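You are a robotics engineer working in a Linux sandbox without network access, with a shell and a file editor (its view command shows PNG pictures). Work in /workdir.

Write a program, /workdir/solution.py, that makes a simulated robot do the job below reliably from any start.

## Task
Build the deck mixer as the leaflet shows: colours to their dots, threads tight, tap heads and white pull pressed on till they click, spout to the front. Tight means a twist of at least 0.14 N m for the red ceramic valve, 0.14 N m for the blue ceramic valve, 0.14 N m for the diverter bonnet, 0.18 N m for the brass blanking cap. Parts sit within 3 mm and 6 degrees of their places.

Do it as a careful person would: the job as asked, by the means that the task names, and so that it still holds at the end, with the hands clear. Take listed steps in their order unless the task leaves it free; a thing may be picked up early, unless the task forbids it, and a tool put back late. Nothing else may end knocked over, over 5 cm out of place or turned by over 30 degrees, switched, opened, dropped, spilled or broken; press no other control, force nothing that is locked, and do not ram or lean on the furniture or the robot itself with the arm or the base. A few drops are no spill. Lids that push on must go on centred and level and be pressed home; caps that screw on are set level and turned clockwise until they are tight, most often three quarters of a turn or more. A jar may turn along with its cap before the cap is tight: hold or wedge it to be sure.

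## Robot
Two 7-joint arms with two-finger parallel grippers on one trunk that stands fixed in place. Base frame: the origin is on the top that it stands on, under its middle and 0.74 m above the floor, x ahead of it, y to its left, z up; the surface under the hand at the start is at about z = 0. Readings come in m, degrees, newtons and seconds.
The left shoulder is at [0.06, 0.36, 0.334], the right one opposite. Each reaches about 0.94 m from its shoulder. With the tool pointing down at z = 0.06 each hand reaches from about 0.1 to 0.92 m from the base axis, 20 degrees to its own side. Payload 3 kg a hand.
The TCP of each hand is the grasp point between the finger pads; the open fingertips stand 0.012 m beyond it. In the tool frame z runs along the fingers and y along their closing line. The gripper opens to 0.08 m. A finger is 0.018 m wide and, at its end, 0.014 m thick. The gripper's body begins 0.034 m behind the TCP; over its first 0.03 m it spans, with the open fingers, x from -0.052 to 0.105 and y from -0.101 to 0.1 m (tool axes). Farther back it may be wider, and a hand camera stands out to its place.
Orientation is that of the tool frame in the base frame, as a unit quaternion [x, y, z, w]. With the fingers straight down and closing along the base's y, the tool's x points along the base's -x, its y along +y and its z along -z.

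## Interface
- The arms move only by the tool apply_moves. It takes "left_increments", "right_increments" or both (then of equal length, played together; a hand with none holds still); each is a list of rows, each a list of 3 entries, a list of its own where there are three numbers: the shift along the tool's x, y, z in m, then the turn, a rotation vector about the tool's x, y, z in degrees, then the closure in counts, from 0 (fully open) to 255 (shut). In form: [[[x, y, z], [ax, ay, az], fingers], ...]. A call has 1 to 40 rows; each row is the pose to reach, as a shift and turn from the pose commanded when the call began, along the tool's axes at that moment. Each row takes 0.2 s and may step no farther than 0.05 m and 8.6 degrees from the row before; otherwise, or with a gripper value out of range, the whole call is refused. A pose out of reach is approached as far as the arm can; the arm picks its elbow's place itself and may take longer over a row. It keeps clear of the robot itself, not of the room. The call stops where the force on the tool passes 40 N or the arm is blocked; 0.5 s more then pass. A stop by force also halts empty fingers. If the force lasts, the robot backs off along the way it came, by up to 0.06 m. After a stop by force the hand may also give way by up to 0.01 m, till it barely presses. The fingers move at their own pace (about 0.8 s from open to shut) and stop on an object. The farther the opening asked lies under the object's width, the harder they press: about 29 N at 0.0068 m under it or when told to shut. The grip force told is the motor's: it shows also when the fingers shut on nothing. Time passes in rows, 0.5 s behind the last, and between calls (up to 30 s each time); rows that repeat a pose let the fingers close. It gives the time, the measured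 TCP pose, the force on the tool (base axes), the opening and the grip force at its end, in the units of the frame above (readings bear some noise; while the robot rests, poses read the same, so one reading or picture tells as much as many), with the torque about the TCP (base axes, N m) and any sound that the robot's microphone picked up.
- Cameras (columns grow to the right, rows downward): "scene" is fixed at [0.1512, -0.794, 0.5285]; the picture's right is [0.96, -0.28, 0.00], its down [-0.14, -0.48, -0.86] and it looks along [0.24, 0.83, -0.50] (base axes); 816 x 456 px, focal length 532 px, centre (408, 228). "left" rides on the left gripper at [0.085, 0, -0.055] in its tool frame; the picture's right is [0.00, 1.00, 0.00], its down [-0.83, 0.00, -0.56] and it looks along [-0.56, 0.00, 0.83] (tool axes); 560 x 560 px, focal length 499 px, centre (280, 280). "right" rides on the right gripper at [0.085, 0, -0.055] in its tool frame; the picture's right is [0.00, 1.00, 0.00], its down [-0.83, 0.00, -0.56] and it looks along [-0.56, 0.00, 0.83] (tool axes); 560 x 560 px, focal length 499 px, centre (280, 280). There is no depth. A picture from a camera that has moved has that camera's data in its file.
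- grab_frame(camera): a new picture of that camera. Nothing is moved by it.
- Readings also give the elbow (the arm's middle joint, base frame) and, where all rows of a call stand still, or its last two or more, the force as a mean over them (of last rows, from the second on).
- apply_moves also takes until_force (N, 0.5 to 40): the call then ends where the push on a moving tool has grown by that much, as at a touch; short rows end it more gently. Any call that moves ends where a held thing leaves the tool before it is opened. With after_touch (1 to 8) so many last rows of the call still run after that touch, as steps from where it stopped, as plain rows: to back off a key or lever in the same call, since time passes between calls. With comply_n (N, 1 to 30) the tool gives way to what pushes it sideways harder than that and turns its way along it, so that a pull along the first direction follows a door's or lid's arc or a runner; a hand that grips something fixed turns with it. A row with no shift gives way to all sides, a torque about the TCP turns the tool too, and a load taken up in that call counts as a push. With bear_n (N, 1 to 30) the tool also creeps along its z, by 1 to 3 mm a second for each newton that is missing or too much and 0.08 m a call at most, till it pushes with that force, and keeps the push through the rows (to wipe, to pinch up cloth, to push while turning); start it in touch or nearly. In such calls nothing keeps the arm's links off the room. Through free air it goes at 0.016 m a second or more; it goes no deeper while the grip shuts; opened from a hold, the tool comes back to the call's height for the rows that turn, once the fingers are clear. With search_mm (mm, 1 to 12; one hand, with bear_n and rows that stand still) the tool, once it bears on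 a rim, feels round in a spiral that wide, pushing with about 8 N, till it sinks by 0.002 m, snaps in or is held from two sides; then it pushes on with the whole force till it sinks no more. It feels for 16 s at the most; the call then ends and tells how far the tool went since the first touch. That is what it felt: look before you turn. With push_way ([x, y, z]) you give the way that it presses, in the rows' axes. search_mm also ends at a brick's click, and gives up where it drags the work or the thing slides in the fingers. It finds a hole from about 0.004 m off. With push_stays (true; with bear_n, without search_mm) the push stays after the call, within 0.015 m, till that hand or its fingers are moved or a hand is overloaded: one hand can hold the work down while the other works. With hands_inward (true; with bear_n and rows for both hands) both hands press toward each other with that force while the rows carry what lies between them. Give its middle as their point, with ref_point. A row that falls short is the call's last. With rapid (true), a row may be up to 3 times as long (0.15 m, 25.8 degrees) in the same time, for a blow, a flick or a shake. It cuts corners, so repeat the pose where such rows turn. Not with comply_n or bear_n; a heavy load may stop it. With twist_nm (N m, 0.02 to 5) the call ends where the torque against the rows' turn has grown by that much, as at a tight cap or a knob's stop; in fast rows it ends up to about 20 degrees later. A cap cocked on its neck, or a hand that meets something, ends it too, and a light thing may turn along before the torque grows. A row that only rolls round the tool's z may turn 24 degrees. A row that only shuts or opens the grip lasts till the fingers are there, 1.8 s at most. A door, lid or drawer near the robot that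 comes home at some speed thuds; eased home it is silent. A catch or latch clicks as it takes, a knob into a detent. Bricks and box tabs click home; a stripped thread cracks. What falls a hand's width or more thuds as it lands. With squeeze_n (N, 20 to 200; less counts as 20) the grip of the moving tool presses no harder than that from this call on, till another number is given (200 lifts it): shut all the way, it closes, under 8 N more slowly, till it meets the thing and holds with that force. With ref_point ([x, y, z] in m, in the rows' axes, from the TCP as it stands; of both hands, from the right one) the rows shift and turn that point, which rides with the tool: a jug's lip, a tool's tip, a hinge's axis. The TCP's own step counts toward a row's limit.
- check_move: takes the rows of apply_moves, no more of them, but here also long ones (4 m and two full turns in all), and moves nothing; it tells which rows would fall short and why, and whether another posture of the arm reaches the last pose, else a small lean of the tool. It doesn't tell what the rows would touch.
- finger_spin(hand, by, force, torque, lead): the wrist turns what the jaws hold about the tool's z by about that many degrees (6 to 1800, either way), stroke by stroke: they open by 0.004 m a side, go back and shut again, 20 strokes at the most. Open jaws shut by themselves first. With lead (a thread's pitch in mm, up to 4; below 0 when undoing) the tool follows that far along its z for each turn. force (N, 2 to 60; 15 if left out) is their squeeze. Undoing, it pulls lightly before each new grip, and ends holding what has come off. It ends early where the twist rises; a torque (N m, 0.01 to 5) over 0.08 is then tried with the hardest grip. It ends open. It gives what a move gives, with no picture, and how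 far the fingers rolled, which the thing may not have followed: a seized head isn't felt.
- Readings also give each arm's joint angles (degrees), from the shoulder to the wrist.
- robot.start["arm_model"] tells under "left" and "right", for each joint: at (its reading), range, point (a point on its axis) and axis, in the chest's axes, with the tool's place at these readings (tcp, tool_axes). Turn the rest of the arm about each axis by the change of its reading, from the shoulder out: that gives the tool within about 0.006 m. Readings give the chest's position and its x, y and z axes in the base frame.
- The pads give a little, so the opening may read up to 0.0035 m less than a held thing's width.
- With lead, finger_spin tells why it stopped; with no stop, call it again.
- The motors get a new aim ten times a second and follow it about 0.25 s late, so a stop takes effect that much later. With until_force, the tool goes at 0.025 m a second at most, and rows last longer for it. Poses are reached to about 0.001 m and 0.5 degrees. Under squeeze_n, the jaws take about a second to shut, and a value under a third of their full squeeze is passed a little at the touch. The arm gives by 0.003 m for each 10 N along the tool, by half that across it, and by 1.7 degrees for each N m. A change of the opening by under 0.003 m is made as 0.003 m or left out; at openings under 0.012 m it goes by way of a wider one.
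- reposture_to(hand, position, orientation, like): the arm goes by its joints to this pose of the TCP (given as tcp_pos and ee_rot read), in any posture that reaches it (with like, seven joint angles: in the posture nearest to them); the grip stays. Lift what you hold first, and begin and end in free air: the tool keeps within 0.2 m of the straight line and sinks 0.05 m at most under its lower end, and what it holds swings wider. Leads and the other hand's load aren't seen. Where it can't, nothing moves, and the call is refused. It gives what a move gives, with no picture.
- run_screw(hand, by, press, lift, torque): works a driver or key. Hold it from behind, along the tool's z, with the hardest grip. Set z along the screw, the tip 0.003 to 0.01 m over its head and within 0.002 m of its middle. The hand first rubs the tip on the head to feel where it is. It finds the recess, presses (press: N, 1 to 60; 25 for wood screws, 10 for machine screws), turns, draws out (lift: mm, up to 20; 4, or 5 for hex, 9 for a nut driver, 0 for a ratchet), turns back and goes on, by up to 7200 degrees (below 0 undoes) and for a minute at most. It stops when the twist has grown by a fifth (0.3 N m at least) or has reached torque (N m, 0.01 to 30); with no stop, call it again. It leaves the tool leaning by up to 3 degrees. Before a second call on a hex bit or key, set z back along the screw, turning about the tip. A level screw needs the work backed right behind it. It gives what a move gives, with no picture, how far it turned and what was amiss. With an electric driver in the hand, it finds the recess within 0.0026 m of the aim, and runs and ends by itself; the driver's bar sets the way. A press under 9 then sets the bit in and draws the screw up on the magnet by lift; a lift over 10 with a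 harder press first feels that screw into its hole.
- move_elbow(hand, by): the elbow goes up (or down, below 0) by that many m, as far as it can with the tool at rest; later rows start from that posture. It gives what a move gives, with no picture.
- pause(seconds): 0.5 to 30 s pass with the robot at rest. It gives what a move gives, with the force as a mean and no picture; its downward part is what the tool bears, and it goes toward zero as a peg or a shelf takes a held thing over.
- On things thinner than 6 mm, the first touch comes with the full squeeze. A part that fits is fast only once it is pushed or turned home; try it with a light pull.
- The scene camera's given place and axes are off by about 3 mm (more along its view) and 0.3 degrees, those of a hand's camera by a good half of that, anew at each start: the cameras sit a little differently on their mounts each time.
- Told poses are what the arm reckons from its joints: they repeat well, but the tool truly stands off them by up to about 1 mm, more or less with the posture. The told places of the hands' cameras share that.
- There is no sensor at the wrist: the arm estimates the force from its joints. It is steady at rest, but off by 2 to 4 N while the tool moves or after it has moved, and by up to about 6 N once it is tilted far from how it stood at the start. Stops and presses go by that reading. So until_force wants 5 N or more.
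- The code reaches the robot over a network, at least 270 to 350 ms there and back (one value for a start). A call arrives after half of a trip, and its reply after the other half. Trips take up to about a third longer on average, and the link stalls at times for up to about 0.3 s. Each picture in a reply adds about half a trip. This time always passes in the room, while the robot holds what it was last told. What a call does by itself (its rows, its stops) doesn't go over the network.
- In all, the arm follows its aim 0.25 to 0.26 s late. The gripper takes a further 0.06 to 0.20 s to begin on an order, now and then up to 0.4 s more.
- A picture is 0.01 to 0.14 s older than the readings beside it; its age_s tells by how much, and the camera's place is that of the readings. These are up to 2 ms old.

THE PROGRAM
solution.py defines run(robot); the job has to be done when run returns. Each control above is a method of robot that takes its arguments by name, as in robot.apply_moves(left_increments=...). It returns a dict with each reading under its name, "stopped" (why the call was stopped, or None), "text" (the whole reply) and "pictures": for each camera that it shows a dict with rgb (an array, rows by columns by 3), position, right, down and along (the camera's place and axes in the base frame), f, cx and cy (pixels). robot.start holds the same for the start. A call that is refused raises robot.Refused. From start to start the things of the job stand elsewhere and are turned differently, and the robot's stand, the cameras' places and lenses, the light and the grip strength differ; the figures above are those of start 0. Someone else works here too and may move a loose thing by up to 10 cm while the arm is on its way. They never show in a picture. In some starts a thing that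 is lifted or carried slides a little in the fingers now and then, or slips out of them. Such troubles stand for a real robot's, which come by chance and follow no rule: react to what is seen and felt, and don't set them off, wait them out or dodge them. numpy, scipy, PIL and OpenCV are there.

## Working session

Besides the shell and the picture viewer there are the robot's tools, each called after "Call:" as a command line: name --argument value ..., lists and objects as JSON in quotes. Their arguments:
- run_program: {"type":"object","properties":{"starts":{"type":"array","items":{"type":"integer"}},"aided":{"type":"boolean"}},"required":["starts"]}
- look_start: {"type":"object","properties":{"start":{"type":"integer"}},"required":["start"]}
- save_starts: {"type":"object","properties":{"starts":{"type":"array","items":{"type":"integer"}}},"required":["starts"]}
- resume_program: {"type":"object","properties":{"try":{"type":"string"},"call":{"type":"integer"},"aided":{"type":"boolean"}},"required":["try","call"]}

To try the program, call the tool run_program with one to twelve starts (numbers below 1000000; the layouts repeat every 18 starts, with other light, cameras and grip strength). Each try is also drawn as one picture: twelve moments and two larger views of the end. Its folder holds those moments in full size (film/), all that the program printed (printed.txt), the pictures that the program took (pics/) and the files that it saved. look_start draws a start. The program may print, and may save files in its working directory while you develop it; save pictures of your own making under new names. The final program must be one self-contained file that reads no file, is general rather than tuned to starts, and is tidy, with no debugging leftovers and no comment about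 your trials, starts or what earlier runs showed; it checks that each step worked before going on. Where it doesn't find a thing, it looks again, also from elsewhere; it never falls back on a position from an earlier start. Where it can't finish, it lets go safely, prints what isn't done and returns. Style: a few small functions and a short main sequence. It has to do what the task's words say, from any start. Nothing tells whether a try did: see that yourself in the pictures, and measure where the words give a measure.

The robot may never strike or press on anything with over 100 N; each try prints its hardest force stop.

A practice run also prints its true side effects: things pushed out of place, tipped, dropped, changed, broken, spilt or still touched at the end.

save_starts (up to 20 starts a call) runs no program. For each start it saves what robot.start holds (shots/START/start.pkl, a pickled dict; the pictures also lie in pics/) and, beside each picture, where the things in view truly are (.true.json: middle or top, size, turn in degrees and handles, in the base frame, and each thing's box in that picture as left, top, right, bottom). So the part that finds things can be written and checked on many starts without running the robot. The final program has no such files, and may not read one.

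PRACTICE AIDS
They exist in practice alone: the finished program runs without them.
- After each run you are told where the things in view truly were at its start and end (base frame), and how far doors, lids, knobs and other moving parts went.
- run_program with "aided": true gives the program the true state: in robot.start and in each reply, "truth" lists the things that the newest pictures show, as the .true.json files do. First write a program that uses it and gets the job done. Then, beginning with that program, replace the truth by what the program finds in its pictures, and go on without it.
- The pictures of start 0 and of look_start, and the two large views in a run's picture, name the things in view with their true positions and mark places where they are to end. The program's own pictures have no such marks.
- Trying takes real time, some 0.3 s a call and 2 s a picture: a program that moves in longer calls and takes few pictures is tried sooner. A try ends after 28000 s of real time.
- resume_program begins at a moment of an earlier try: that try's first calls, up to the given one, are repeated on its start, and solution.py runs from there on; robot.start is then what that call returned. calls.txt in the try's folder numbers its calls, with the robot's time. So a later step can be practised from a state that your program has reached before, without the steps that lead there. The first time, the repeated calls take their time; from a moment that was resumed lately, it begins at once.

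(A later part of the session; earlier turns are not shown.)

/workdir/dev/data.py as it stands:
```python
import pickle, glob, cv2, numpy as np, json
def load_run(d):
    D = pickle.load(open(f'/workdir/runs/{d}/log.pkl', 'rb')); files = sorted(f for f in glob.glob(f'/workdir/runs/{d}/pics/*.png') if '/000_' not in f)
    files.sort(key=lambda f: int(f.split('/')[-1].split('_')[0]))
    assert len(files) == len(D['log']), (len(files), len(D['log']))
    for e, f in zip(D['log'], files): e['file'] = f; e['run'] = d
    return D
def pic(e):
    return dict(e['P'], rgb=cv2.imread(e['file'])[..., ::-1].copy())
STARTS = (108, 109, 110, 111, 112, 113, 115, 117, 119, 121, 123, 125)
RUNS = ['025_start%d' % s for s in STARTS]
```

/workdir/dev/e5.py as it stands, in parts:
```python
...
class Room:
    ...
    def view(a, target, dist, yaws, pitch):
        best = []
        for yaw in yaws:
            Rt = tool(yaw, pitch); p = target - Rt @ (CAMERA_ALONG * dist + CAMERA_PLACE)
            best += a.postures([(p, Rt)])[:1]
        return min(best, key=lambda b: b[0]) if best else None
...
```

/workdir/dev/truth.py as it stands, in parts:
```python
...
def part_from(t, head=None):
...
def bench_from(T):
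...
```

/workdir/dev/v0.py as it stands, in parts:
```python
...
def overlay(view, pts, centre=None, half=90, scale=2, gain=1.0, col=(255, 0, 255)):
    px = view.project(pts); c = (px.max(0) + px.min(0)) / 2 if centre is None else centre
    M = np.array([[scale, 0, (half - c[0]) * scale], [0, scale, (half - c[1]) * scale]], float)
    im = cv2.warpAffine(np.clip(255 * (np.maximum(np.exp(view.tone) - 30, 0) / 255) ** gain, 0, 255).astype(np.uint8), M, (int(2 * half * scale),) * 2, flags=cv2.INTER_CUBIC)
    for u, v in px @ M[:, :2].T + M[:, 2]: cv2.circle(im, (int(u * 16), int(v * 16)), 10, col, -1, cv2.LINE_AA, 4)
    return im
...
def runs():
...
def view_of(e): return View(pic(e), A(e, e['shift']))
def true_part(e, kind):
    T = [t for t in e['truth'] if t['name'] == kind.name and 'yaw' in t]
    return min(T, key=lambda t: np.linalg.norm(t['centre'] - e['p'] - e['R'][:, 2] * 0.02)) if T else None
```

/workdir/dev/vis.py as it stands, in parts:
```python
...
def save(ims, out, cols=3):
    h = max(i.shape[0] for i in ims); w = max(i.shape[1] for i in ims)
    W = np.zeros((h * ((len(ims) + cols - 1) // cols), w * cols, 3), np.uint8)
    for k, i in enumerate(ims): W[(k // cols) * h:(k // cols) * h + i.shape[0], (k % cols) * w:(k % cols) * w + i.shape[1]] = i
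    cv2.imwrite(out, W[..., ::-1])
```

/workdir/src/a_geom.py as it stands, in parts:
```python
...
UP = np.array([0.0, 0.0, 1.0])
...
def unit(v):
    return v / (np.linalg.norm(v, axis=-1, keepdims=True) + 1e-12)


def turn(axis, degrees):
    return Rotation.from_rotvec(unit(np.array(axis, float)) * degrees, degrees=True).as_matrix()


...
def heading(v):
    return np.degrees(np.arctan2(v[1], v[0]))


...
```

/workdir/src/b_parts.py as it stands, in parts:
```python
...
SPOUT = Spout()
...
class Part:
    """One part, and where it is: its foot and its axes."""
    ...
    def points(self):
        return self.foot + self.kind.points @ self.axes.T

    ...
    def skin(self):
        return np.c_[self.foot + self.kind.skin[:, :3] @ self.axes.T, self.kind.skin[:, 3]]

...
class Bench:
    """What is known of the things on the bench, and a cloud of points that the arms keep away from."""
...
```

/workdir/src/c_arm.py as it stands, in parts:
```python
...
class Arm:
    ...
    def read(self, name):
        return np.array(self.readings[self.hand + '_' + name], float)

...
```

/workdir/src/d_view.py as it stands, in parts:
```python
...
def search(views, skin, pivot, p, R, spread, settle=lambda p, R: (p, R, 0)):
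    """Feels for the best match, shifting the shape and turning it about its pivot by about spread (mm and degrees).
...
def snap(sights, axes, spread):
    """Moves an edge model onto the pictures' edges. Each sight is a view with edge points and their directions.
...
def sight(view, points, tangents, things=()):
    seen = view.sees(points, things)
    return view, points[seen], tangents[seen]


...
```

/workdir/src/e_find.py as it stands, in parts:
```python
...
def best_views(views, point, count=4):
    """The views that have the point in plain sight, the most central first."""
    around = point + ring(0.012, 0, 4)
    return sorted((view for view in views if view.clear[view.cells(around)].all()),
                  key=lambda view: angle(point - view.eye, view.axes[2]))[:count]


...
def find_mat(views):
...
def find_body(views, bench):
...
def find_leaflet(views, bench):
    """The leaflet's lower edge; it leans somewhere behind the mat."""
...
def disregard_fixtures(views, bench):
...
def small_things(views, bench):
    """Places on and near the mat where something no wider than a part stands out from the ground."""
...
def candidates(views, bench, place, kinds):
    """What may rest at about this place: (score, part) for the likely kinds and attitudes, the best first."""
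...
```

View /tmp/a.png

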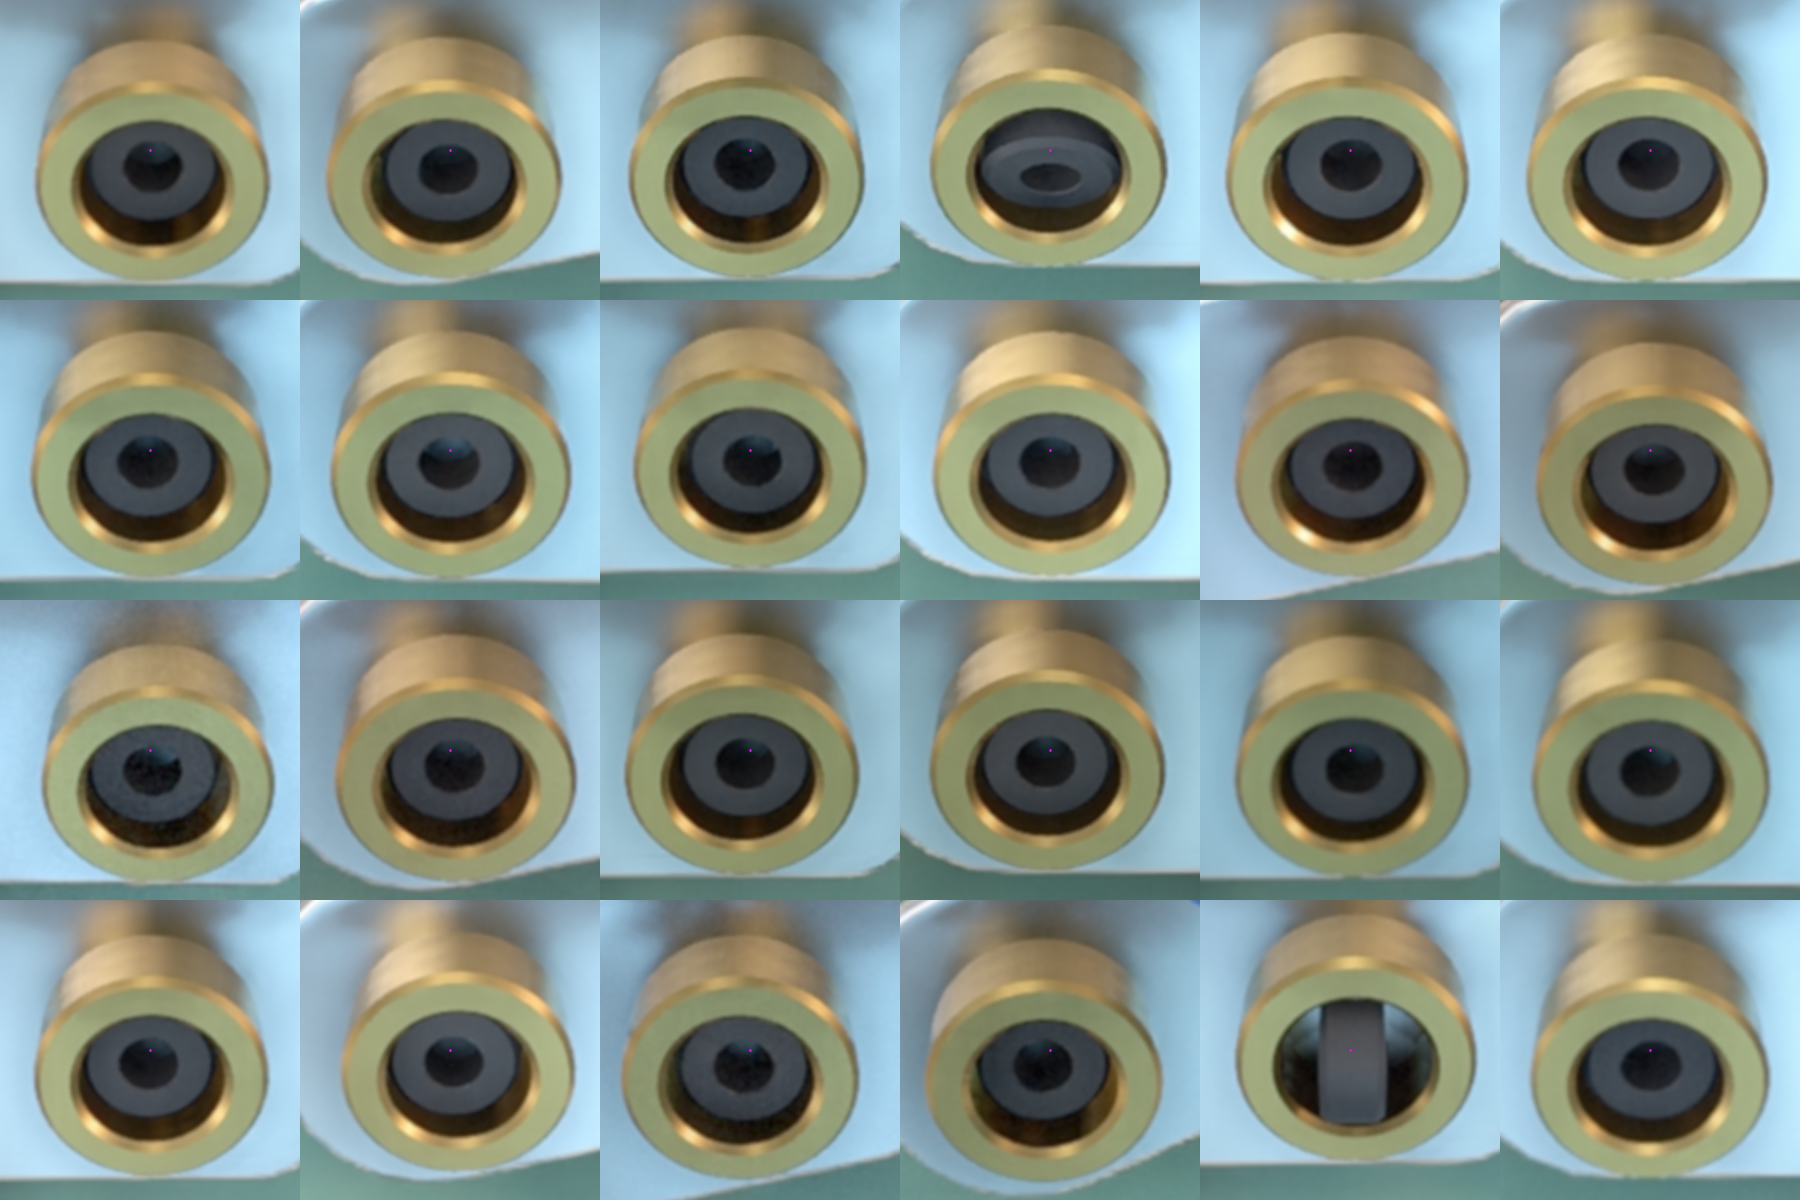

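```bash
cd /workdir; sed -n 1,36p runs/025_start109/printed.txt | cut -c1-230; grep -n "TAKE blue ceramic" -A14 runs/025_start109/printed.txt | cut -c1-230; grep -n "TAKE red ceramic" -A14 runs/025_start125/printed.txt | cut -c1-230
```

```text
found 14
TAKE black seat seal [0.347 0.146 0.006] tilt 0
   plan c41 left [ 35.   3.   1. 163.  -0.  13.  -8.] [0.347 0.146 0.023] yaw -45 lean 0 entry 0.000 0.7s
   refine [0.347, 0.146, 0.011] 179.0 0 moved [0. 0. 0.]
      81 l apply {'until_force': 10} [0.3474 0.1457 0.0236] yaw -45.4 F [-0.2 -1.2  0.8] Tz 0.28 w 0.0365 g 0.1  
      83 l apply {'squeeze_n': 30} [0.3475 0.1457 0.0237] yaw -45.4 F [-0.3 -1.2  0.8] Tz 0.28 w 0.0211 g 23.8  
   held [0.346, 0.147, 0.07] 179.0 1 off [ 0.     -0.0001 -0.0004] tilt 0
   plan c36 left [ 50.   2.   4. 153.   0.  25.  54.] [0.3061 0.0181 0.07  ] yaw -0 lean 0 entry 0.000 0.1s
   held [0.305, 0.018, 0.117] -136.0 0 off [ 0.0005 -0.0002  0.0005] tilt 0
   note pre [('black seat seal', [0.306, 0.019, 0.061], [0.056, 0.066], -136.0, 0), ('chrome mixer body', [0.323, -0.082, 0.034], [0.006, 0.061], -90.0, 0)]
      98 l apply {'until_force': 8} [0.3066 0.0175 0.0643] yaw 0.2 F [-1.  -0.1  0.9] Tz 0.31 w 0.0211 g 24.1  
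   short by -0.0012
   AFTER {'name': 'black seat seal', 'centre': [0.306, 0.018, 0.041], 'size': [0.022, 0.022, 0.01], 'yaw': -136.0, 'tilt': 0, 'foot_top_z': [0.036, 0.046]} [0.3055 0.018  0.    ]
TIME 119 cpu 2
TAKE black seat seal [ 0.263 -0.267  0.006] tilt 0
   plan c38 left [ 46.  43.  29. 100. -28.  44. -31.] [ 0.263 -0.267  0.023] yaw -120 lean 0 entry 0.000 0.4s
   refine [0.263, -0.267, 0.011] -90.0 0 moved [0. 0. 0.]
      114 l apply {'until_force': 10} [ 0.2627 -0.2669  0.0224] yaw -120.1 F [-0.1 -0.7 -0.6] Tz 0.18 w 0.0362 g 0.0  
      116 l apply {'squeeze_n': 30} [ 0.2628 -0.2668  0.0225] yaw -120.1 F [-0.3 -0.6 -0.5] Tz 0.18 w 0.0205 g 23.8  
   held [0.263, -0.267, 0.072] -90.0 0 off [-0.0003 -0.0002  0.0001] tilt 0
   plan c41 left [ 67.  24.  -1. 118.   0.  38.  65.] [ 0.3051 -0.182   0.07  ] yaw 0 lean 0 entry 0.000 0.2s
   held [0.305, -0.182, 0.118] 30.0 0 off [0.0004 0.     0.0005] tilt 0
   note pre [('black seat seal', [0.306, -0.182, 0.061], [0.056, 0.066], 29.0, 0), ('chrome mixer body', [0.323, -0.082, 0.034], [0.006, 0.061], -90.0, 0)]
      132 l apply {'until_force': 8} [ 0.3063 -0.1825  0.0663] yaw 0.1 F [1.2 0.1 3.4] Tz 0.3 w 0.0205 g 23.8  
   short by 0.0008
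   AFTER {'name': 'black seat seal', 'centre': [0.307, -0.182, 0.045], 'size': [0.022, 0.022, 0.01], 'yaw': 32.0, 'tilt': 26, 'foot_top_z': [0.034, 0.056]} [ 0.3055 -0.182   0.    ]
TIME 160 cpu 4
TAKE red ceramic valve [ 0.264 -0.332  0.006] tilt 0
   plan c85 left [ 31.  71.  64.  79. -65.  70. -63.] [ 0.264 -0.332  0.041] yaw -165 lean 0 entry 0.000 1.2s
   refine [0.264, -0.332, 0.029] -90.0 0 moved [0. 0. 0.]
      154 l apply {'until_force': 10} [ 0.2641 -0.3326  0.0408] yaw -165.4 F [-0.6 -0.7  0.5] Tz 0.38 w 0.0426 g 0.2  
      155 l apply {'squeeze_n': 30} [ 0.2641 -0.3327  0.0409] yaw -165.4 F [-0.2 -1.1  0.8] Tz 0.38 w 0.0173 g 23.6  
   held [0.264, -0.331, 0.089] -89.0 1 off [-0.001   0.0002 -0.    ] tilt 0
   plan c22 left [ 54.  -2.  -0. 152.  -0.  29.  25.] [0.3047 0.0184 0.0909] yaw -30 lean 0 entry 0.000 0.5s
   held [0.305, 0.019, 0.138] 46.0 1 off [0.0013 0.0003 0.0002] tilt 0
   note pre [('red ceramic valve', [0.305, 0.018, 0.079], [0.056, 0.102], 46.0, 1), ('chrome mixer body', [0.323, -0.082, 0.034], [0.006, 0.061], -90.0, 0)]
82:TAKE blue ceramic valve [0.1146 0.1631 0.013 ] tilt 90
83-   plan c687 right [ 71.  24.  13. 136.  10.  11. -45.] [0.1047 0.1817 0.0146] yaw 118 lean 12 entry 0.000 2.2s
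84-   refine [0.104, 0.183, 0.013] -152.0 90 moved [0. 0. 0.]
85-      348 r apply {'until_force': 10} [0.1052 0.1825 0.0146] yaw 118.1 F [-0.8  0.3 -1.5] Tz 0.03 w 0.0429 g 0.0  
86-      350 r apply {'squeeze_n': 30} [0.1052 0.1818 0.0147] yaw 118.1 F [ 0.2  1.6 -0.3] Tz 0.16 w 0.0301 g 24.2  
87-   held [0.11, 0.172, 0.072] -152.0 90 off [-0.0001 -0.0006 -0.0008] tilt 90
88-   plan c351 right [60. 52.  3. 81. -5. 35.  5.] [0.4242 0.3287 0.0204] yaw 60 lean 12 entry 0.000 0.1s
89-   held [0.419, 0.319, 0.076] 150.0 90 off [ 0.0005 -0.0004  0.0018] tilt 90
90-      377 r apply {'until_force': 6} [0.4248 0.3288 0.0165] yaw 59.8 F [-0.3 -0.8  0.3] Tz 0.13 w 0.0298 g 23.4 stopped in row 7 (right hand): the force on the tool changed by as much as was asked; the  
91-   refine [0.424, 0.331, 0.013] 150.0 90 moved [-0.0014  0.001  -0.0007]
92:TAKE blue ceramic valve [0.4127 0.3115 0.013 ] tilt 90
93-   plan c337 left [-10.  25.  -4. 133.  38.  65.  16.] [0.4232 0.3297 0.0159] yaw 60 lean 48 entry 0.000 0.0s
94-   refine [0.424, 0.331, 0.013] 150.0 90 moved [0. 0. 0.]
95-      404 l apply {'until_force': 10} [0.4236 0.3299 0.0161] yaw 59.6 F [-0.4  0.8  1.3] Tz 0.37 w 0.0432 g 0.1  
96-      406 l apply {'squeeze_n': 30} [0.4237 0.3299 0.0162] yaw 59.6 F [-0.5  0.8  1.4] Tz 0.37 w 0.0304 g 23.6  
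97-   held [0.446, 0.369, 0.053] 150.0 90 off [ 0.0004 -0.0009  0.0001] tilt 90
98-   plan c86 left [  31.   27.    5.  120.    2.   69. -174.] [0.3806 0.1046 0.0341] yaw 150 lean 36 entry 0.000 0.6s
99-   held [0.409, 0.089, 0.084] -120.0 6 off [-0.0003  0.     -0.0005] tilt 6
100-      435 l apply {'until_force': 6} [0.3807 0.1042 0.0281] yaw 149.9 F [-1.3 -0.3  1.6] Tz 0.35 w 0.0304 g 24.1 stopped in row 7 (left hand): the force on the tool changed by as much as was asked; the c 
101-   refine [0.38, 0.105, 0.029] -120.0 0 moved [-0.0001  0.0004 -0.0007]
102:TAKE blue ceramic valve [0.38  0.105 0.006] tilt 0
103-   plan c16 left [ 38.   5.   1. 155.  -0.  20.  24.] [0.38  0.105 0.041] yaw -15 lean 0 entry 0.000 0.5s
104-   refine [0.38, 0.105, 0.029] -120.0 0 moved [0. 0. 0.]
105-      454 l apply {'until_force': 10} [0.3802 0.1052 0.0417] yaw -14.7 F [-0.4  1.2  0.5] Tz 0.09 w 0.0422 g 0.0  
106-      456 l apply {'squeeze_n': 30} [0.3802 0.1052 0.0418] yaw -14.7 F [-0.5  0.6  1.3] Tz 0.1 w 0.0173 g 24.1  
107-   held [0.379, 0.105, 0.088] -120.0 2 off [ 0.0005 -0.0001 -0.0006] tilt 1
108-   plan c12 left [ 66.  22.  -1. 118.  -0.  40.  51.] [ 0.3061 -0.1822  0.0912] yaw -15 lean 0 entry 0.000 0.1s
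109-   held [0.305, -0.183, 0.139] -120.0 1 off [-0.0003 -0.0006 -0.    ] tilt 0
110-   note pre [('blue ceramic valve', [0.307, -0.182, 0.078], [0.055, 0.101], -120.0, 1), ('chrome mixer body', [0.323, -0.082, 0.034], [0.006, 0.061], -89.0, 0)]
111-      472 l apply {'until_force': 8} [ 0.3079 -0.1827  0.0879] yaw -14.9 F [-0.2  0.8  3.5] Tz 0.23 w 0.0173 g 23.8  
112-   short by 0.0017
113-   note set [('blue ceramic valve', [0.309, -0.182, 0.074], [0.05, 0.099], -118.0, 6), ('chrome mixer body', [0.323, -0.082, 0.034], [0.006, 0.061], -89.0, 0)]
114-   plan c18 left [ 75.  23. -10. 117.   6.  40.  98.] [ 0.3072 -0.1823  0.084 ] yaw 36 lean 0 entry 0.000 1.7s
115-      487 l apply {'until_force': 10} [ 0.3074 -0.1828  0.0862] yaw 35.9 F [-0.9 -0.8  0.9] Tz 0.01 w 0.0253 g 0.0  
116-      489 l apply {'squeeze_n': 60} [ 0.3074 -0.1829  0.0862] yaw 35.9 F [-0.6 -0.4  1.1] Tz 0.0 w 0.0173 g 24.6  
28:TAKE red ceramic valve [ 0.251 -0.357  0.006] tilt 0
29-   plan c203 left [ 35.  78.  68.  69. -70.  75. -66.] [ 0.251 -0.357  0.041] yaw -165 lean 0 entry 0.030 1.4s
30-   refine [0.251, -0.357, 0.029] -89.0 0 moved [0. 0. 0.]
31-      178 l apply {'until_force': 10} [ 0.2514 -0.3572  0.0408] yaw -165.1 F [ 0.6 -1.7  2.2] Tz 0.23 w 0.043 g 0.1  
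32-      180 l apply {'squeeze_n': 30} [ 0.2516 -0.3564  0.0407] yaw -165.1 F [ 0.7 -1.   1.6] Tz 0.16 w 0.0173 g 28.1  
33-   held [0.25, -0.358, 0.065] -89.0 1 off [-0.0009  0.0001 -0.0002] tilt 0
34-   plan c25 left [ 51.  -0.   7. 151.   0.  29.  28.] [ 0.2863 -0.0055  0.0905] yaw -30 lean 0 entry 0.000 0.5s
35-   held [0.287, -0.007, 0.139] 46.0 1 off [ 0.0001 -0.0003  0.0003] tilt 0
36-   note pre [('red ceramic valve', [0.287, -0.007, 0.079], [0.057, 0.102], 46.0, 1), ('chrome mixer body', [0.307, -0.106, 0.034], [0.006, 0.061], -89.0, 0)]
37-      201 l apply {'until_force': 8} [ 0.2867 -0.006   0.091 ] yaw -30.0 F [ 0.6 -2.1 -0.1] Tz 0.12 w 0.0173 g 27.9 stopped in row 3 (left hand): the force on the tool changed by as much as was asked; the c 
38-   short by 0.0052
39-   note set [('red ceramic valve', [0.288, -0.007, 0.079], [0.056, 0.102], 46.0, 0), ('chrome mixer body', [0.307, -0.106, 0.034], [0.006, 0.061], -89.0, 0)]
40-   plan c16 left [ 64.   1.  -5. 151.   0.  29.  94.] [ 0.2878 -0.0063  0.084 ] yaw 36 lean 0 entry 0.000 1.3s
41-      216 l apply {'until_force': 10} [ 0.288  -0.0066  0.089 ] yaw 36.4 F [ 1.3 -0.3  2.7] Tz 0.13 w 0.0253 g 0.4 stopped in row 6 (left hand): the force on the tool changed by as much as was asked; the c 
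42-      218 l apply {'squeeze_n': 60} [ 0.2875 -0.0064  0.0894] yaw 36.3 F [ 1.9 -0.3  3.9] Tz 0.12 w 0.0173 g 28.0  
```

```bash
cd /workdir; cat > dev/s10.py <<'EOF'
exec(open('/workdir/dev/v0.py').read())
Ds = runs(); np.set_printoptions(precision=1); rng = np.random.default_rng(0)
tube = SPOUT.skin[SPOUT.skin[:, 0] < -0.02]
for D in Ds:
    line = []
    for i, e in enumerate(D['log']):
        w = e['tag'].split()[0]
        if 'spout' not in e['tag'] or w not in ('hover', 'held', 'above', 'after'): continue
        t = true_part(e, SPOUT); v = view_of(e)
        if t is None: continue
        p = part_from(t); res = []
        for d in (-5, 5):
            _, pp, R = search([v], tube, np.zeros(3), p.foot, turn(UP, d) @ p.axes, np.array([0, 0, 0, 0, 0, 6])); res.append(heading(R[:, 0]) - heading(p.axes[:, 0]))
        line.append('%s yaw %.0f tilt %d err %s' % (w, t['yaw'], t['tilt'], np.array(res)))
    print(e['run'], *line, sep=' | ')
EOF
timeout 400 python3 dev/s10.py
```

```text
025_start108 | hover yaw -90 tilt 3 err [1.6 0.3] | held yaw -89 tilt 4 err [ 0.  -1.1] | above yaw -92 tilt 1 err [-0.8  0.3] | after yaw -91 tilt 4 err [0.4 0.4]
025_start109 | hover yaw -90 tilt 3 err [1.4 1.1] | held yaw -90 tilt 3 err [-0.4 -0.4] | above yaw -90 tilt 0 err [-1.8  1.2] | after yaw -90 tilt 4 err [ 1.8 -2. ]
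025_start110 | hover yaw -89 tilt 3 err [-1.4  1.4] | held yaw -89 tilt 3 err [-0.7 -0.7] | above yaw -89 tilt 0 err [0.1 0.1] | after yaw -89 tilt 4 err [-1.4 -1.4]
025_start111 | hover yaw -90 tilt 3 err [-0.2 -0.2] | held yaw -91 tilt 3 err [-0.1  1.2] | above yaw -90 tilt 0 err [2.1 4.1] | after yaw -90 tilt 4 err [-1.   2.7]
025_start112 | hover yaw -90 tilt 3 err [1.1 1.2] | held yaw -90 tilt 3 err [-0.1 -1.3] | above yaw -90 tilt 0 err [-0.1  1.4] | after yaw -90 tilt 4 err [ 1.1 -1.1]
025_start113 | hover yaw -90 tilt 3 err [-1.2  1.7] | held yaw -90 tilt 4 err [0.3 0.3] | above yaw -90 tilt 0 err [-2.4  4.1] | after yaw -90 tilt 4 err [1.7 1.8]
025_start115 | hover yaw -90 tilt 3 err [1.  1.1] | held yaw -90 tilt 3 err [-0.6 -0.6] | above yaw -90 tilt 0 err [-0.8  0.1] | after yaw -90 tilt 4 err [1.7 1.7]
025_start117 | hover yaw -90 tilt 3 err [1.3 1.2] | held yaw -90 tilt 4 err [-0.1  1.2] | above yaw -90 tilt 0 err [ 0.  -1.9] | after yaw -90 tilt 4 err [ 1.3 -1.3]
025_start119 | hover yaw -90 tilt 3 err [1.5 1.5] | held yaw -90 tilt 3 err [-0.8  1.7] | above yaw -90 tilt 1 err [-1.2  0.6] | after yaw -90 tilt 4 err [0.6 0.6]
025_start121 | hover yaw -90 tilt 3 err [1.2 1.3] | held yaw -91 tilt 3 err [0.3 0.3] | above yaw -89 tilt 0 err [-0.2  0.5] | after yaw -90 tilt 4 err [-1.5  0.4]
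025_start123 | hover yaw -90 tilt 3 err [1.8 1.8] | held yaw -90 tilt 3 err [-1.1 -0.8] | above yaw -90 tilt 1 err [ 0.7 -1.2] | after yaw -90 tilt 4 err [ 1.4 -0. ]
025_start125 | hover yaw -89 tilt 3 err [2.3 2.3] | held yaw -89 tilt 4 err [-0.3 -0.3] | above yaw -89 tilt 1 err [-3.3 -3.3] | after yaw -89 tilt 4 err [-1.7 -1.7]
```

```bash
cd /workdir; cat > dev/s8.py <<'EOF'
exec(open('/workdir/dev/v0.py').read())
Ds = runs(); D = Ds[9]; views = [view_of(e) for e in D['log'][:12]]; T = [t for e in D['log'][:12] for t in e['truth']]; tb = bench_from(T)
b = Bench(); b.mat = find_mat(views); b.body = find_body(views, b); b.leaflet = find_leaflet(views, b); disregard_fixtures(views, b)
sp = [p for p in tb.loose if p.kind is SPOUT][0]; print(sp.foot, heading(sp.axes[:, 0]))
for pl in small_things(views, b):
    if np.linalg.norm(pl - sp.foot) < 0.15: print(pl * 1000, [(int(s), p.foot * 1000, int(heading(p.axes[:, 0]))) for s, p in candidates(views, b, pl, [SPOUT])])
print('true', [(int(s), p.foot * 1000, int(heading(p.axes[:, 0]))) for s, p in candidates(views, b, sp.foot * [1, 1, 0], [SPOUT])])
vis.save([overlay(v, sp.points[::9], half=150, scale=1.5) for v in best_views(views, sp.foot)], '/tmp/a.png', 4)
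EOF
timeout 400 python3 dev/s8.py
```

```text
[ 0.44 -0.5   0.01] 0.0
[ 384. -606.    0.] []
[ 436. -366.    0.] []
[ 438. -498.    0.] [(4364, array([ 441.54, -500.97,    6.63]), 0)]
[ 362. -502.    0.] [(4897, array([ 350.74, -499.37,    6.63]), -179)]
[ 314. -542.    0.] []
[ 482. -394.    0.] []
[ 480. -448.    0.] []
[ 482. -472.    0.] []
[ 482. -530.    0.] []
true [(4313, array([ 443.08, -500.21,    6.63]), 0)]
```

View /tmp/a.png

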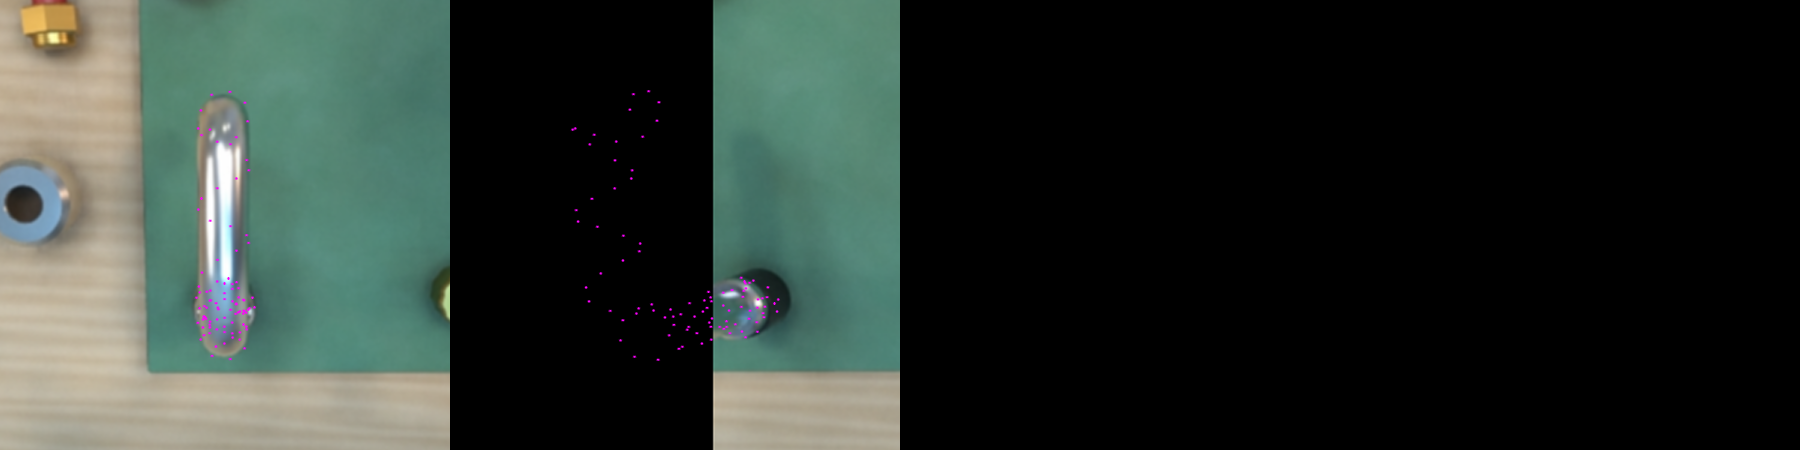

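```bash
cd /workdir; cat > dev/s10.py <<'EOF'
exec(open('/workdir/dev/v0.py').read())
Ds = runs(); np.set_printoptions(precision=1); rng = np.random.default_rng(0)
def swivelled(views, spout):
    line = spout.foot + np.linspace((-0.03, 0, 0.1185), (-0.078, 0, 0.1185), 30) @ spout.axes.T
    along = np.tile(spout.axes[:, 0], (60, 1))
    sights = [sight(view, np.concatenate([line + side * SPOUT.TUBE * unit(np.cross(along[:30], view.eye - line)) for side in (-1, 1)]), along) for view in views]
    shift, spin, met = snap(sights, spout.axes, (0, 3, 0, 0, 0, 0))
    return -np.degrees(shift @ spout.axes[:, 1] / 0.054), met
for D in Ds:
    line = []
    for i, e in enumerate(D['log']):
        w = e['tag'].split()[0]
        if 'spout' not in e['tag'] or w not in ('hover', 'held', 'above', 'after'): continue
        t = true_part(e, SPOUT); v = view_of(e)
        if t is None: continue
        p = part_from(t); res = []
        for d in (-3, 3):
            a, met = swivelled([v], Part(SPOUT, p.foot, turn(UP, d) @ p.axes)); res.append(a + d)
        line.append('%s %.0f err %s %.2f' % (w, t['yaw'], np.array(res), met))
    print(e['run'], *line, sep=' | ')
EOF
timeout 400 python3 dev/s10.py
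```

```text
025_start108 | hover -90 err [0.3 1.6] 0.22 | held -89 err [-0.5 -1.2] 0.20 | above -92 err [-1.8 -1.2] 0.28 | after -91 err [ 0.6 -0.8] 0.28
025_start109 | hover -90 err [2.6 0. ] 0.30 | held -90 err [ 0.3 -1.5] 0.18 | above -90 err [-0.1 -1. ] 0.19 | after -90 err [-0.1  0.2] 0.35
025_start110 | hover -89 err [-0.1  0.8] 0.35 | held -89 err [ 0.3 -1.2] 0.23 | above -89 err [-1.  -1.3] 0.30 | after -89 err [0.7 0.4] 0.35
025_start111 | hover -90 err [ 2.9 -0. ] 0.30 | held -91 err [-0.2 -0.5] 0.24 | above -90 err [2.4 2.3] 0.32 | after -90 err [1.4 0. ] 0.36
025_start112 | hover -90 err [-0.5  0.1] 0.29 | held -90 err [ 1.2 -0.9] 0.18 | above -90 err [0.5 0. ] 0.24 | after -90 err [1.5 0.1] 0.31
025_start113 | hover -90 err [0.  1.2] 0.25 | held -90 err [ 1.7 -0.5] 0.20 | above -90 err [0.7 0.1] 0.21 | after -90 err [0.7 0.9] 0.32
025_start115 | hover -90 err [-0.9 -0. ] 0.24 | held -90 err [ 0.1 -0.7] 0.18 | above -90 err [ 0.5 -0.1] 0.23 | after -90 err [0.4 0.2] 0.31
025_start117 | hover -90 err [-0.1  0.4] 0.32 | held -90 err [ 0.6 -0.4] 0.21 | above -90 err [0.5 0.5] 0.23 | after -90 err [ 0.1 -1.1] 0.35
025_start119 | hover -90 err [0.  0.8] 0.25 | held -90 err [-2.3  0.6] 0.16 | above -90 err [0.9 1. ] 0.21 | after -90 err [0.4 0.4] 0.28
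025_start121 | hover -90 err [0.6 0.5] 0.30 | held -91 err [1.3 0.4] 0.23 | above -89 err [-0.1  0. ] 0.29 | after -90 err [-0. -0.] 0.33
025_start123 | hover -90 err [-5.1  1.2] 0.33 | held -90 err [-0.7 -1.7] 0.25 | above -90 err [1.3 0.5] 0.28 | after -90 err [2.7 1.2] 0.31
025_start125 | hover -89 err [0.1 1. ] 0.23 | held -89 err [ 1.1 -0.2] 0.18 | above -89 err [-0.7  0.4] 0.21 | after -89 err [-0.   0.1] 0.28
```

```bash
cd /workdir; grep -h -o "heard[^|]*" runs/025*/printed.txt | sort | uniq -c; grep -h -o "stopped in row.\{0,90\}" runs/025*/printed.txt | sed 's/row [0-9]*//; s/(.* hand)//' | cut -c1-70 | sort | uniq -c | sort -rn | head; grep -h "reposture\|repos" runs/025*/printed.txt | cut -c1-250 | head; cat dev/dry.sh dev/fake.py; grep -h "mini brass\|mini diverter" runs/025*/printed.txt | awk '{print $3,$(NF-14),$0}' | grep -o "mini.*torque [-0-9.]*" | awk '{print $2, $NF}' | tr '\n' ';'
```

```text
     28 heard: snap
      1 heard: snap 
      2 heard: thud 
    128 stopped in  : the force on the tool changed by as much as was asked; t
     78 stopped in  : the torque grew by the amount asked; the commanded pose 
      2 stopped in  : the force on the tool passed its limit at 40 N (the read
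      1 stopped in  : the held thing left the tool; the commanded pose is now 
      1 stopped in  : the force on the tool passed its limit at 50 N (the read
      1 stopped in  : the force on the tool passed its limit at 48 N (the read
REFUSED reposture_to was refused: it found no way there; nothing moved [  42.8  -25.    -1.1  140.1   -0.5   64.8 -120.2] [  82.   12.    5.  146.   -3.   22. -121.] [ 0.3682 -0.0861  0.3604] [0.08200000041197542, 0.09199999882953395, 0.0930000000722
REFUSED reposture_to was refused: it found no way there; nothing moved [  61.4  -24.9    0.9  139.9    0.3   65.  -120.7] [  80.   -0.    7.  146.    0.   34. -123.] [0.2519 0.0055 0.3608] [0.08200002041780252, 0.09199969179936436, 0.1729998834289757
REFUSED reposture_to was refused: it found no way there; nothing moved [  67.    -5.3  -17.8  146.4    6.7   40.8 -121.8] [  82.   12.    5.  146.   -3.   22. -121.] [ 0.3379 -0.0194  0.1982] [0.08200000041197542, 0.09199999882953395, 0.0930000000722
REFUSED reposture_to was refused: it found no way there; nothing moved [ 73.1   2.1  -6.7 142.6  -0.5  17.8 -93.1] [  82.   12.    5.  146.   -3.   22. -121.] [0.2727 0.1251 0.2109] [0.08200000041197542, 0.09199999882953395, 0.09300000007221865]
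REFUSED reposture_to was refused: it found no way there; nothing moved [  77.1   -0.3    5.   144.1   -1.6   36.5 -112. ] [  82.   12.    5.  146.   -3.   22. -121.] [0.125  0.0967 0.1819] [0.08200000041197542, 0.09199999882953395, 0.0930000000722186
REFUSED reposture_to was refused: it found no way there; nothing moved [  77.1   -0.3    5.   144.1   -1.6   36.5 -112. ] [  82.   12.    5.  146.   -3.   22. -121.] [0.125  0.0967 0.1819] [0.08200000041197542, 0.09199999882953395, 0.0930000000722186
REFUSED reposture_to was refused: it found no way there; nothing moved [  77.6    5.8    6.8  145.3   -2.4   29.1 -116.4] [  82.   12.    5.  146.   -3.   22. -121.] [0.1037 0.0971 0.1368] [0.08200000041197542, 0.09199999882953395, 0.0930000000722186
REFUSED reposture_to was refused: it found no way there; nothing moved [  77.6    5.8    6.8  145.3   -2.4   29.1 -116.4] [  82.   12.    5.  146.   -3.   22. -121.] [0.1037 0.0971 0.1368] [0.08200000041197542, 0.09199999882953395, 0.0930000000722186
REFUSED reposture_to was refused: it found no way there; nothing moved [  77.6    5.8    6.8  145.3   -2.4   29.1 -116.4] [  82.   12.    5.  146.   -3.   22. -121.] [0.1037 0.0971 0.1368] [0.08200000041197542, 0.09199999882953395, 0.0930000000722186
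REFUSED reposture_to was refused: it found no way there; nothing moved [  77.6    5.8    6.8  145.3   -2.4   29.1 -116.4] [  82.   12.    5.  146.   -3.   22. -121.] [0.1037 0.0971 0.1368] [0.08200000041197542, 0.09199999882953395, 0.0930000000722186
cd /workdir; export OMP_NUM_THREADS=1 OPENBLAS_NUM_THREADS=1
timeout 560 python3 -u dev/fake.py $1 > /tmp/f1.txt 2>&1 &
timeout 560 python3 -u dev/fake.py $2 > /tmp/f2.txt 2>&1; wait
grep -h -E "=== done|!!!|TROUBLE|FAILED|Error" /tmp/f1.txt /tmp/f2.txt
"""kinematic stand-in for dry runs of the planning"""
import sys, pickle, numpy as np, time
src = open('/workdir/solution.py').read(); exec(src)
class Fake:
    class Refused(Exception): pass
    def __init__(s, k):
        s.start = pickle.load(open(f'/workdir/shots/{k}/start.pkl', 'rb'))
        s.chain = {h: Chain(s.start['arm_model'][h], np.array(s.start['chest position'])) for h in ('left', 'right')}
        s.q = {h: np.array(s.start[h + '_joint angles'], float) for h in s.chain}; s.w = {h: 0.08 for h in s.chain}; s.held = {}; s.clock = 0
        T = pickle.load(open(f'/workdir/dev/t{k}.pkl', 'rb')); s.b = bench_from(T); s.fixed = [t for t in T if 'body' in t['name'] or 'leaflet' in t['name']]
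        rng = np.random.default_rng(k)
        for kind in KINDS:
            while sum(p.kind is kind for p in s.b.loose) < kind.count:
                s.b.update(); foot = max(free_spots(s.b), key=lambda x: abs(x[1] - s.b.body[0][1])); s.b.loose.append(Part(kind, foot, np.eye(3)))
        s.start.update(s.reply())
    def pose(s, h): p, R = s.chain[h].pose(s.q[h]); return p[0], R[0]
    def reply(s, stopped=None, text=''):
        d = dict(stopped=stopped, text=text, clock=s.clock)
        for h in s.q:
            p, R = s.pose(h); d.update({h + '_tcp_pos': p, h + '_ee_rot': Rotation.from_matrix(R).as_quat(), h + '_joint angles': s.q[h], h + '_width': s.w[h], h + '_wrist_force': np.zeros(3), h + '_ft_torque': np.zeros(3), h + '_gripper_force': 0})
        return d
    def goto(s, h, p, R, seed=None):
        q, ok = s.chain[h].solve(p, R, s.q[h] if seed is None else seed, margin=1)
        if not ok[0]: print('!!! FAKE unreachable', h, p, s.q[h].round(0))
        s.q[h] = q[0]
        if h in s.held: part, rel = s.held[h]; n = rel.carried_by(*s.pose(h)); part.foot, part.axes = n.foot, n.axes
    def apply_moves(s, left_increments=None, right_increments=None, **o):
        h, rows = ('left', left_increments) if left_increments else ('right', right_increments)
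        assert 1 <= len(rows) <= 40
        p0, R0 = s.pose(h); s.clock += 1
        for sh, tw, g in rows:
            s.clock += 0.2; s.goto(h, p0 + R0 @ sh, R0 @ Rotation.from_rotvec(tw, degrees=True).as_matrix()); w = 0.08 * (1 - g / 255); p, R = s.pose(h)
            if h in s.held:
                part = s.held[h][0]
                if w > s.w[h]:
                    del s.held[h]; s.w[h] = w
                    if part.points[:, 2].min() < 0.02:
                        m = part.middle; part.axes = np.eye(3) if part.tilt < 25 else turn(UP, heading(part.axis)) @ turn([0, 1, 0], 90)
                        if part.tilt > 25: part.foot = m - part.axis * part.kind.height / 2
                        part.foot[2] += s.b.ground(part.foot) - part.points[:, 2].min()
            else:
                part = min(s.b.loose, key=lambda x: np.linalg.norm(x.points - p, axis=1).min())
                if g == 255 and np.linalg.norm(part.points - p, axis=1).min() < 0.02: s.held[h] = part, part.seen_from(p, R); s.w[h] = part.kind.width or 0.02
                else: s.w[h] = w
        return s.reply('the torque grew' if 'twist_nm' in o and np.random.rand() < 0.3 else None, 'click' if 'bear_n' in o else '')
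    def reposture_to(s, hand, position, orientation, like):
        s.clock += 2.2; s.goto(hand, np.array(position), Rotation.from_quat(orientation).as_matrix(), np.array(like)); return s.reply()
    def check_move(s, **a): return dict(text='ok')
    def grab_frame(s, camera):
        p, R = s.pose(camera); T = list(s.fixed)
        for x in s.b.loose:
            c = x.middle; yaw = heading(x.axis) + 90
            if x.kind is SPOUT: c = x.foot - x.axes @ [0.046, 0, -0.0645]; yaw = heading(x.axes[:, 0]) - 90
            T.append(dict(name=x.kind.name, centre=c.round(4).tolist(), yaw=yaw, tilt=round(x.tilt), foot_top_z=[round(x.foot[2], 4), 0]))
        P = dict(rgb=np.zeros((560, 560, 3), np.uint8), position=p + R @ CAMERA_PLACE, right=R[:, 1], along=R @ CAMERA_ALONG, down=np.cross(R @ CAMERA_ALONG, R[:, 1]), f=499, cx=280, cy=280)
        return dict(s.reply(), pictures={camera: P}, truth=T)
def dump(robot): pass
for k in sys.argv[1:]:
    t0 = time.time(); f = Fake(int(k)); print('=== layout', k)
    try: run(f)
    except Trouble as t: print('!!! FAILED', k, t)
    print('=== done', k, 'clock %.0f cpu %.0f' % (f.clock, time.time() - t0))
diverter 0.18;diverter 0.54;brass 0.02;brass 0.10;brass -0.04;brass -0.03;brass 0.00;brass 0.15;brass 0.18;diverter 0.03;diverter -0.02;diverter -0.02;diverter 0.00;diverter 0.03;diverter 0.09;diverter 0.02;brass 0.21;brass 0.14;diverter 0.01;diverter -0.02;brass 0.01;brass 0.02;brass 0.02;brass 0.01;brass -0.02;brass -0.03;brass 0.09;diverter -0.05;diverter 0.01;brass -0.04;brass 0.01;brass 0.04;brass 0.00;brass -0.03;brass -0.03;brass -0.02;diverter 0.20;diverter 0.30;diverter 0.15;diverter 0.15;diverter 0.05;diverter 0.07;diverter 0.44;brass -0.01;brass 0.01;diverter 0.08;diverter 0.09;brass -0.14;brass -0.04;brass 0.01;brass -0.02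;brass -0.03;brass 0.04;brass -0.03;diverter 0.24;diverter 0.29;diverter 0.21;diverter 0.14;diverter 0.04;diverter 0.26;diverter 0.52;brass 0.26;brass 0.30;diverter 0.41;diverter 0.38;brass 0.20;brass 0.24;brass 0.40;brass 0.38;brass 0.39;brass 0.39;brass 0.33;diverter 0.02;diverter 0.04;diverter 0.00;diverter 0.03;diverter 0.02;diverter -0.02;diverter 0.00;brass 0.03;brass -0.02;diverter 0.00;diverter -0.02;diverter 0.04;diverter -0.09;diverter -0.02;diverter 0.07;diverter 0.18;brass -0.03;brass 0.09;diverter 0.25;diverter 0.69;diverter 0.46;diverter 0.36;diverter 0.29;diverter 0.24;diverter 0.06;brass 0.02;brass 0.00;diverter 0.04;diverter 0.03;brass 0.02;brass 0.02;brass 0.10;brass -0.02;brass -0.02;brass 0.02;brass 0.01;
```

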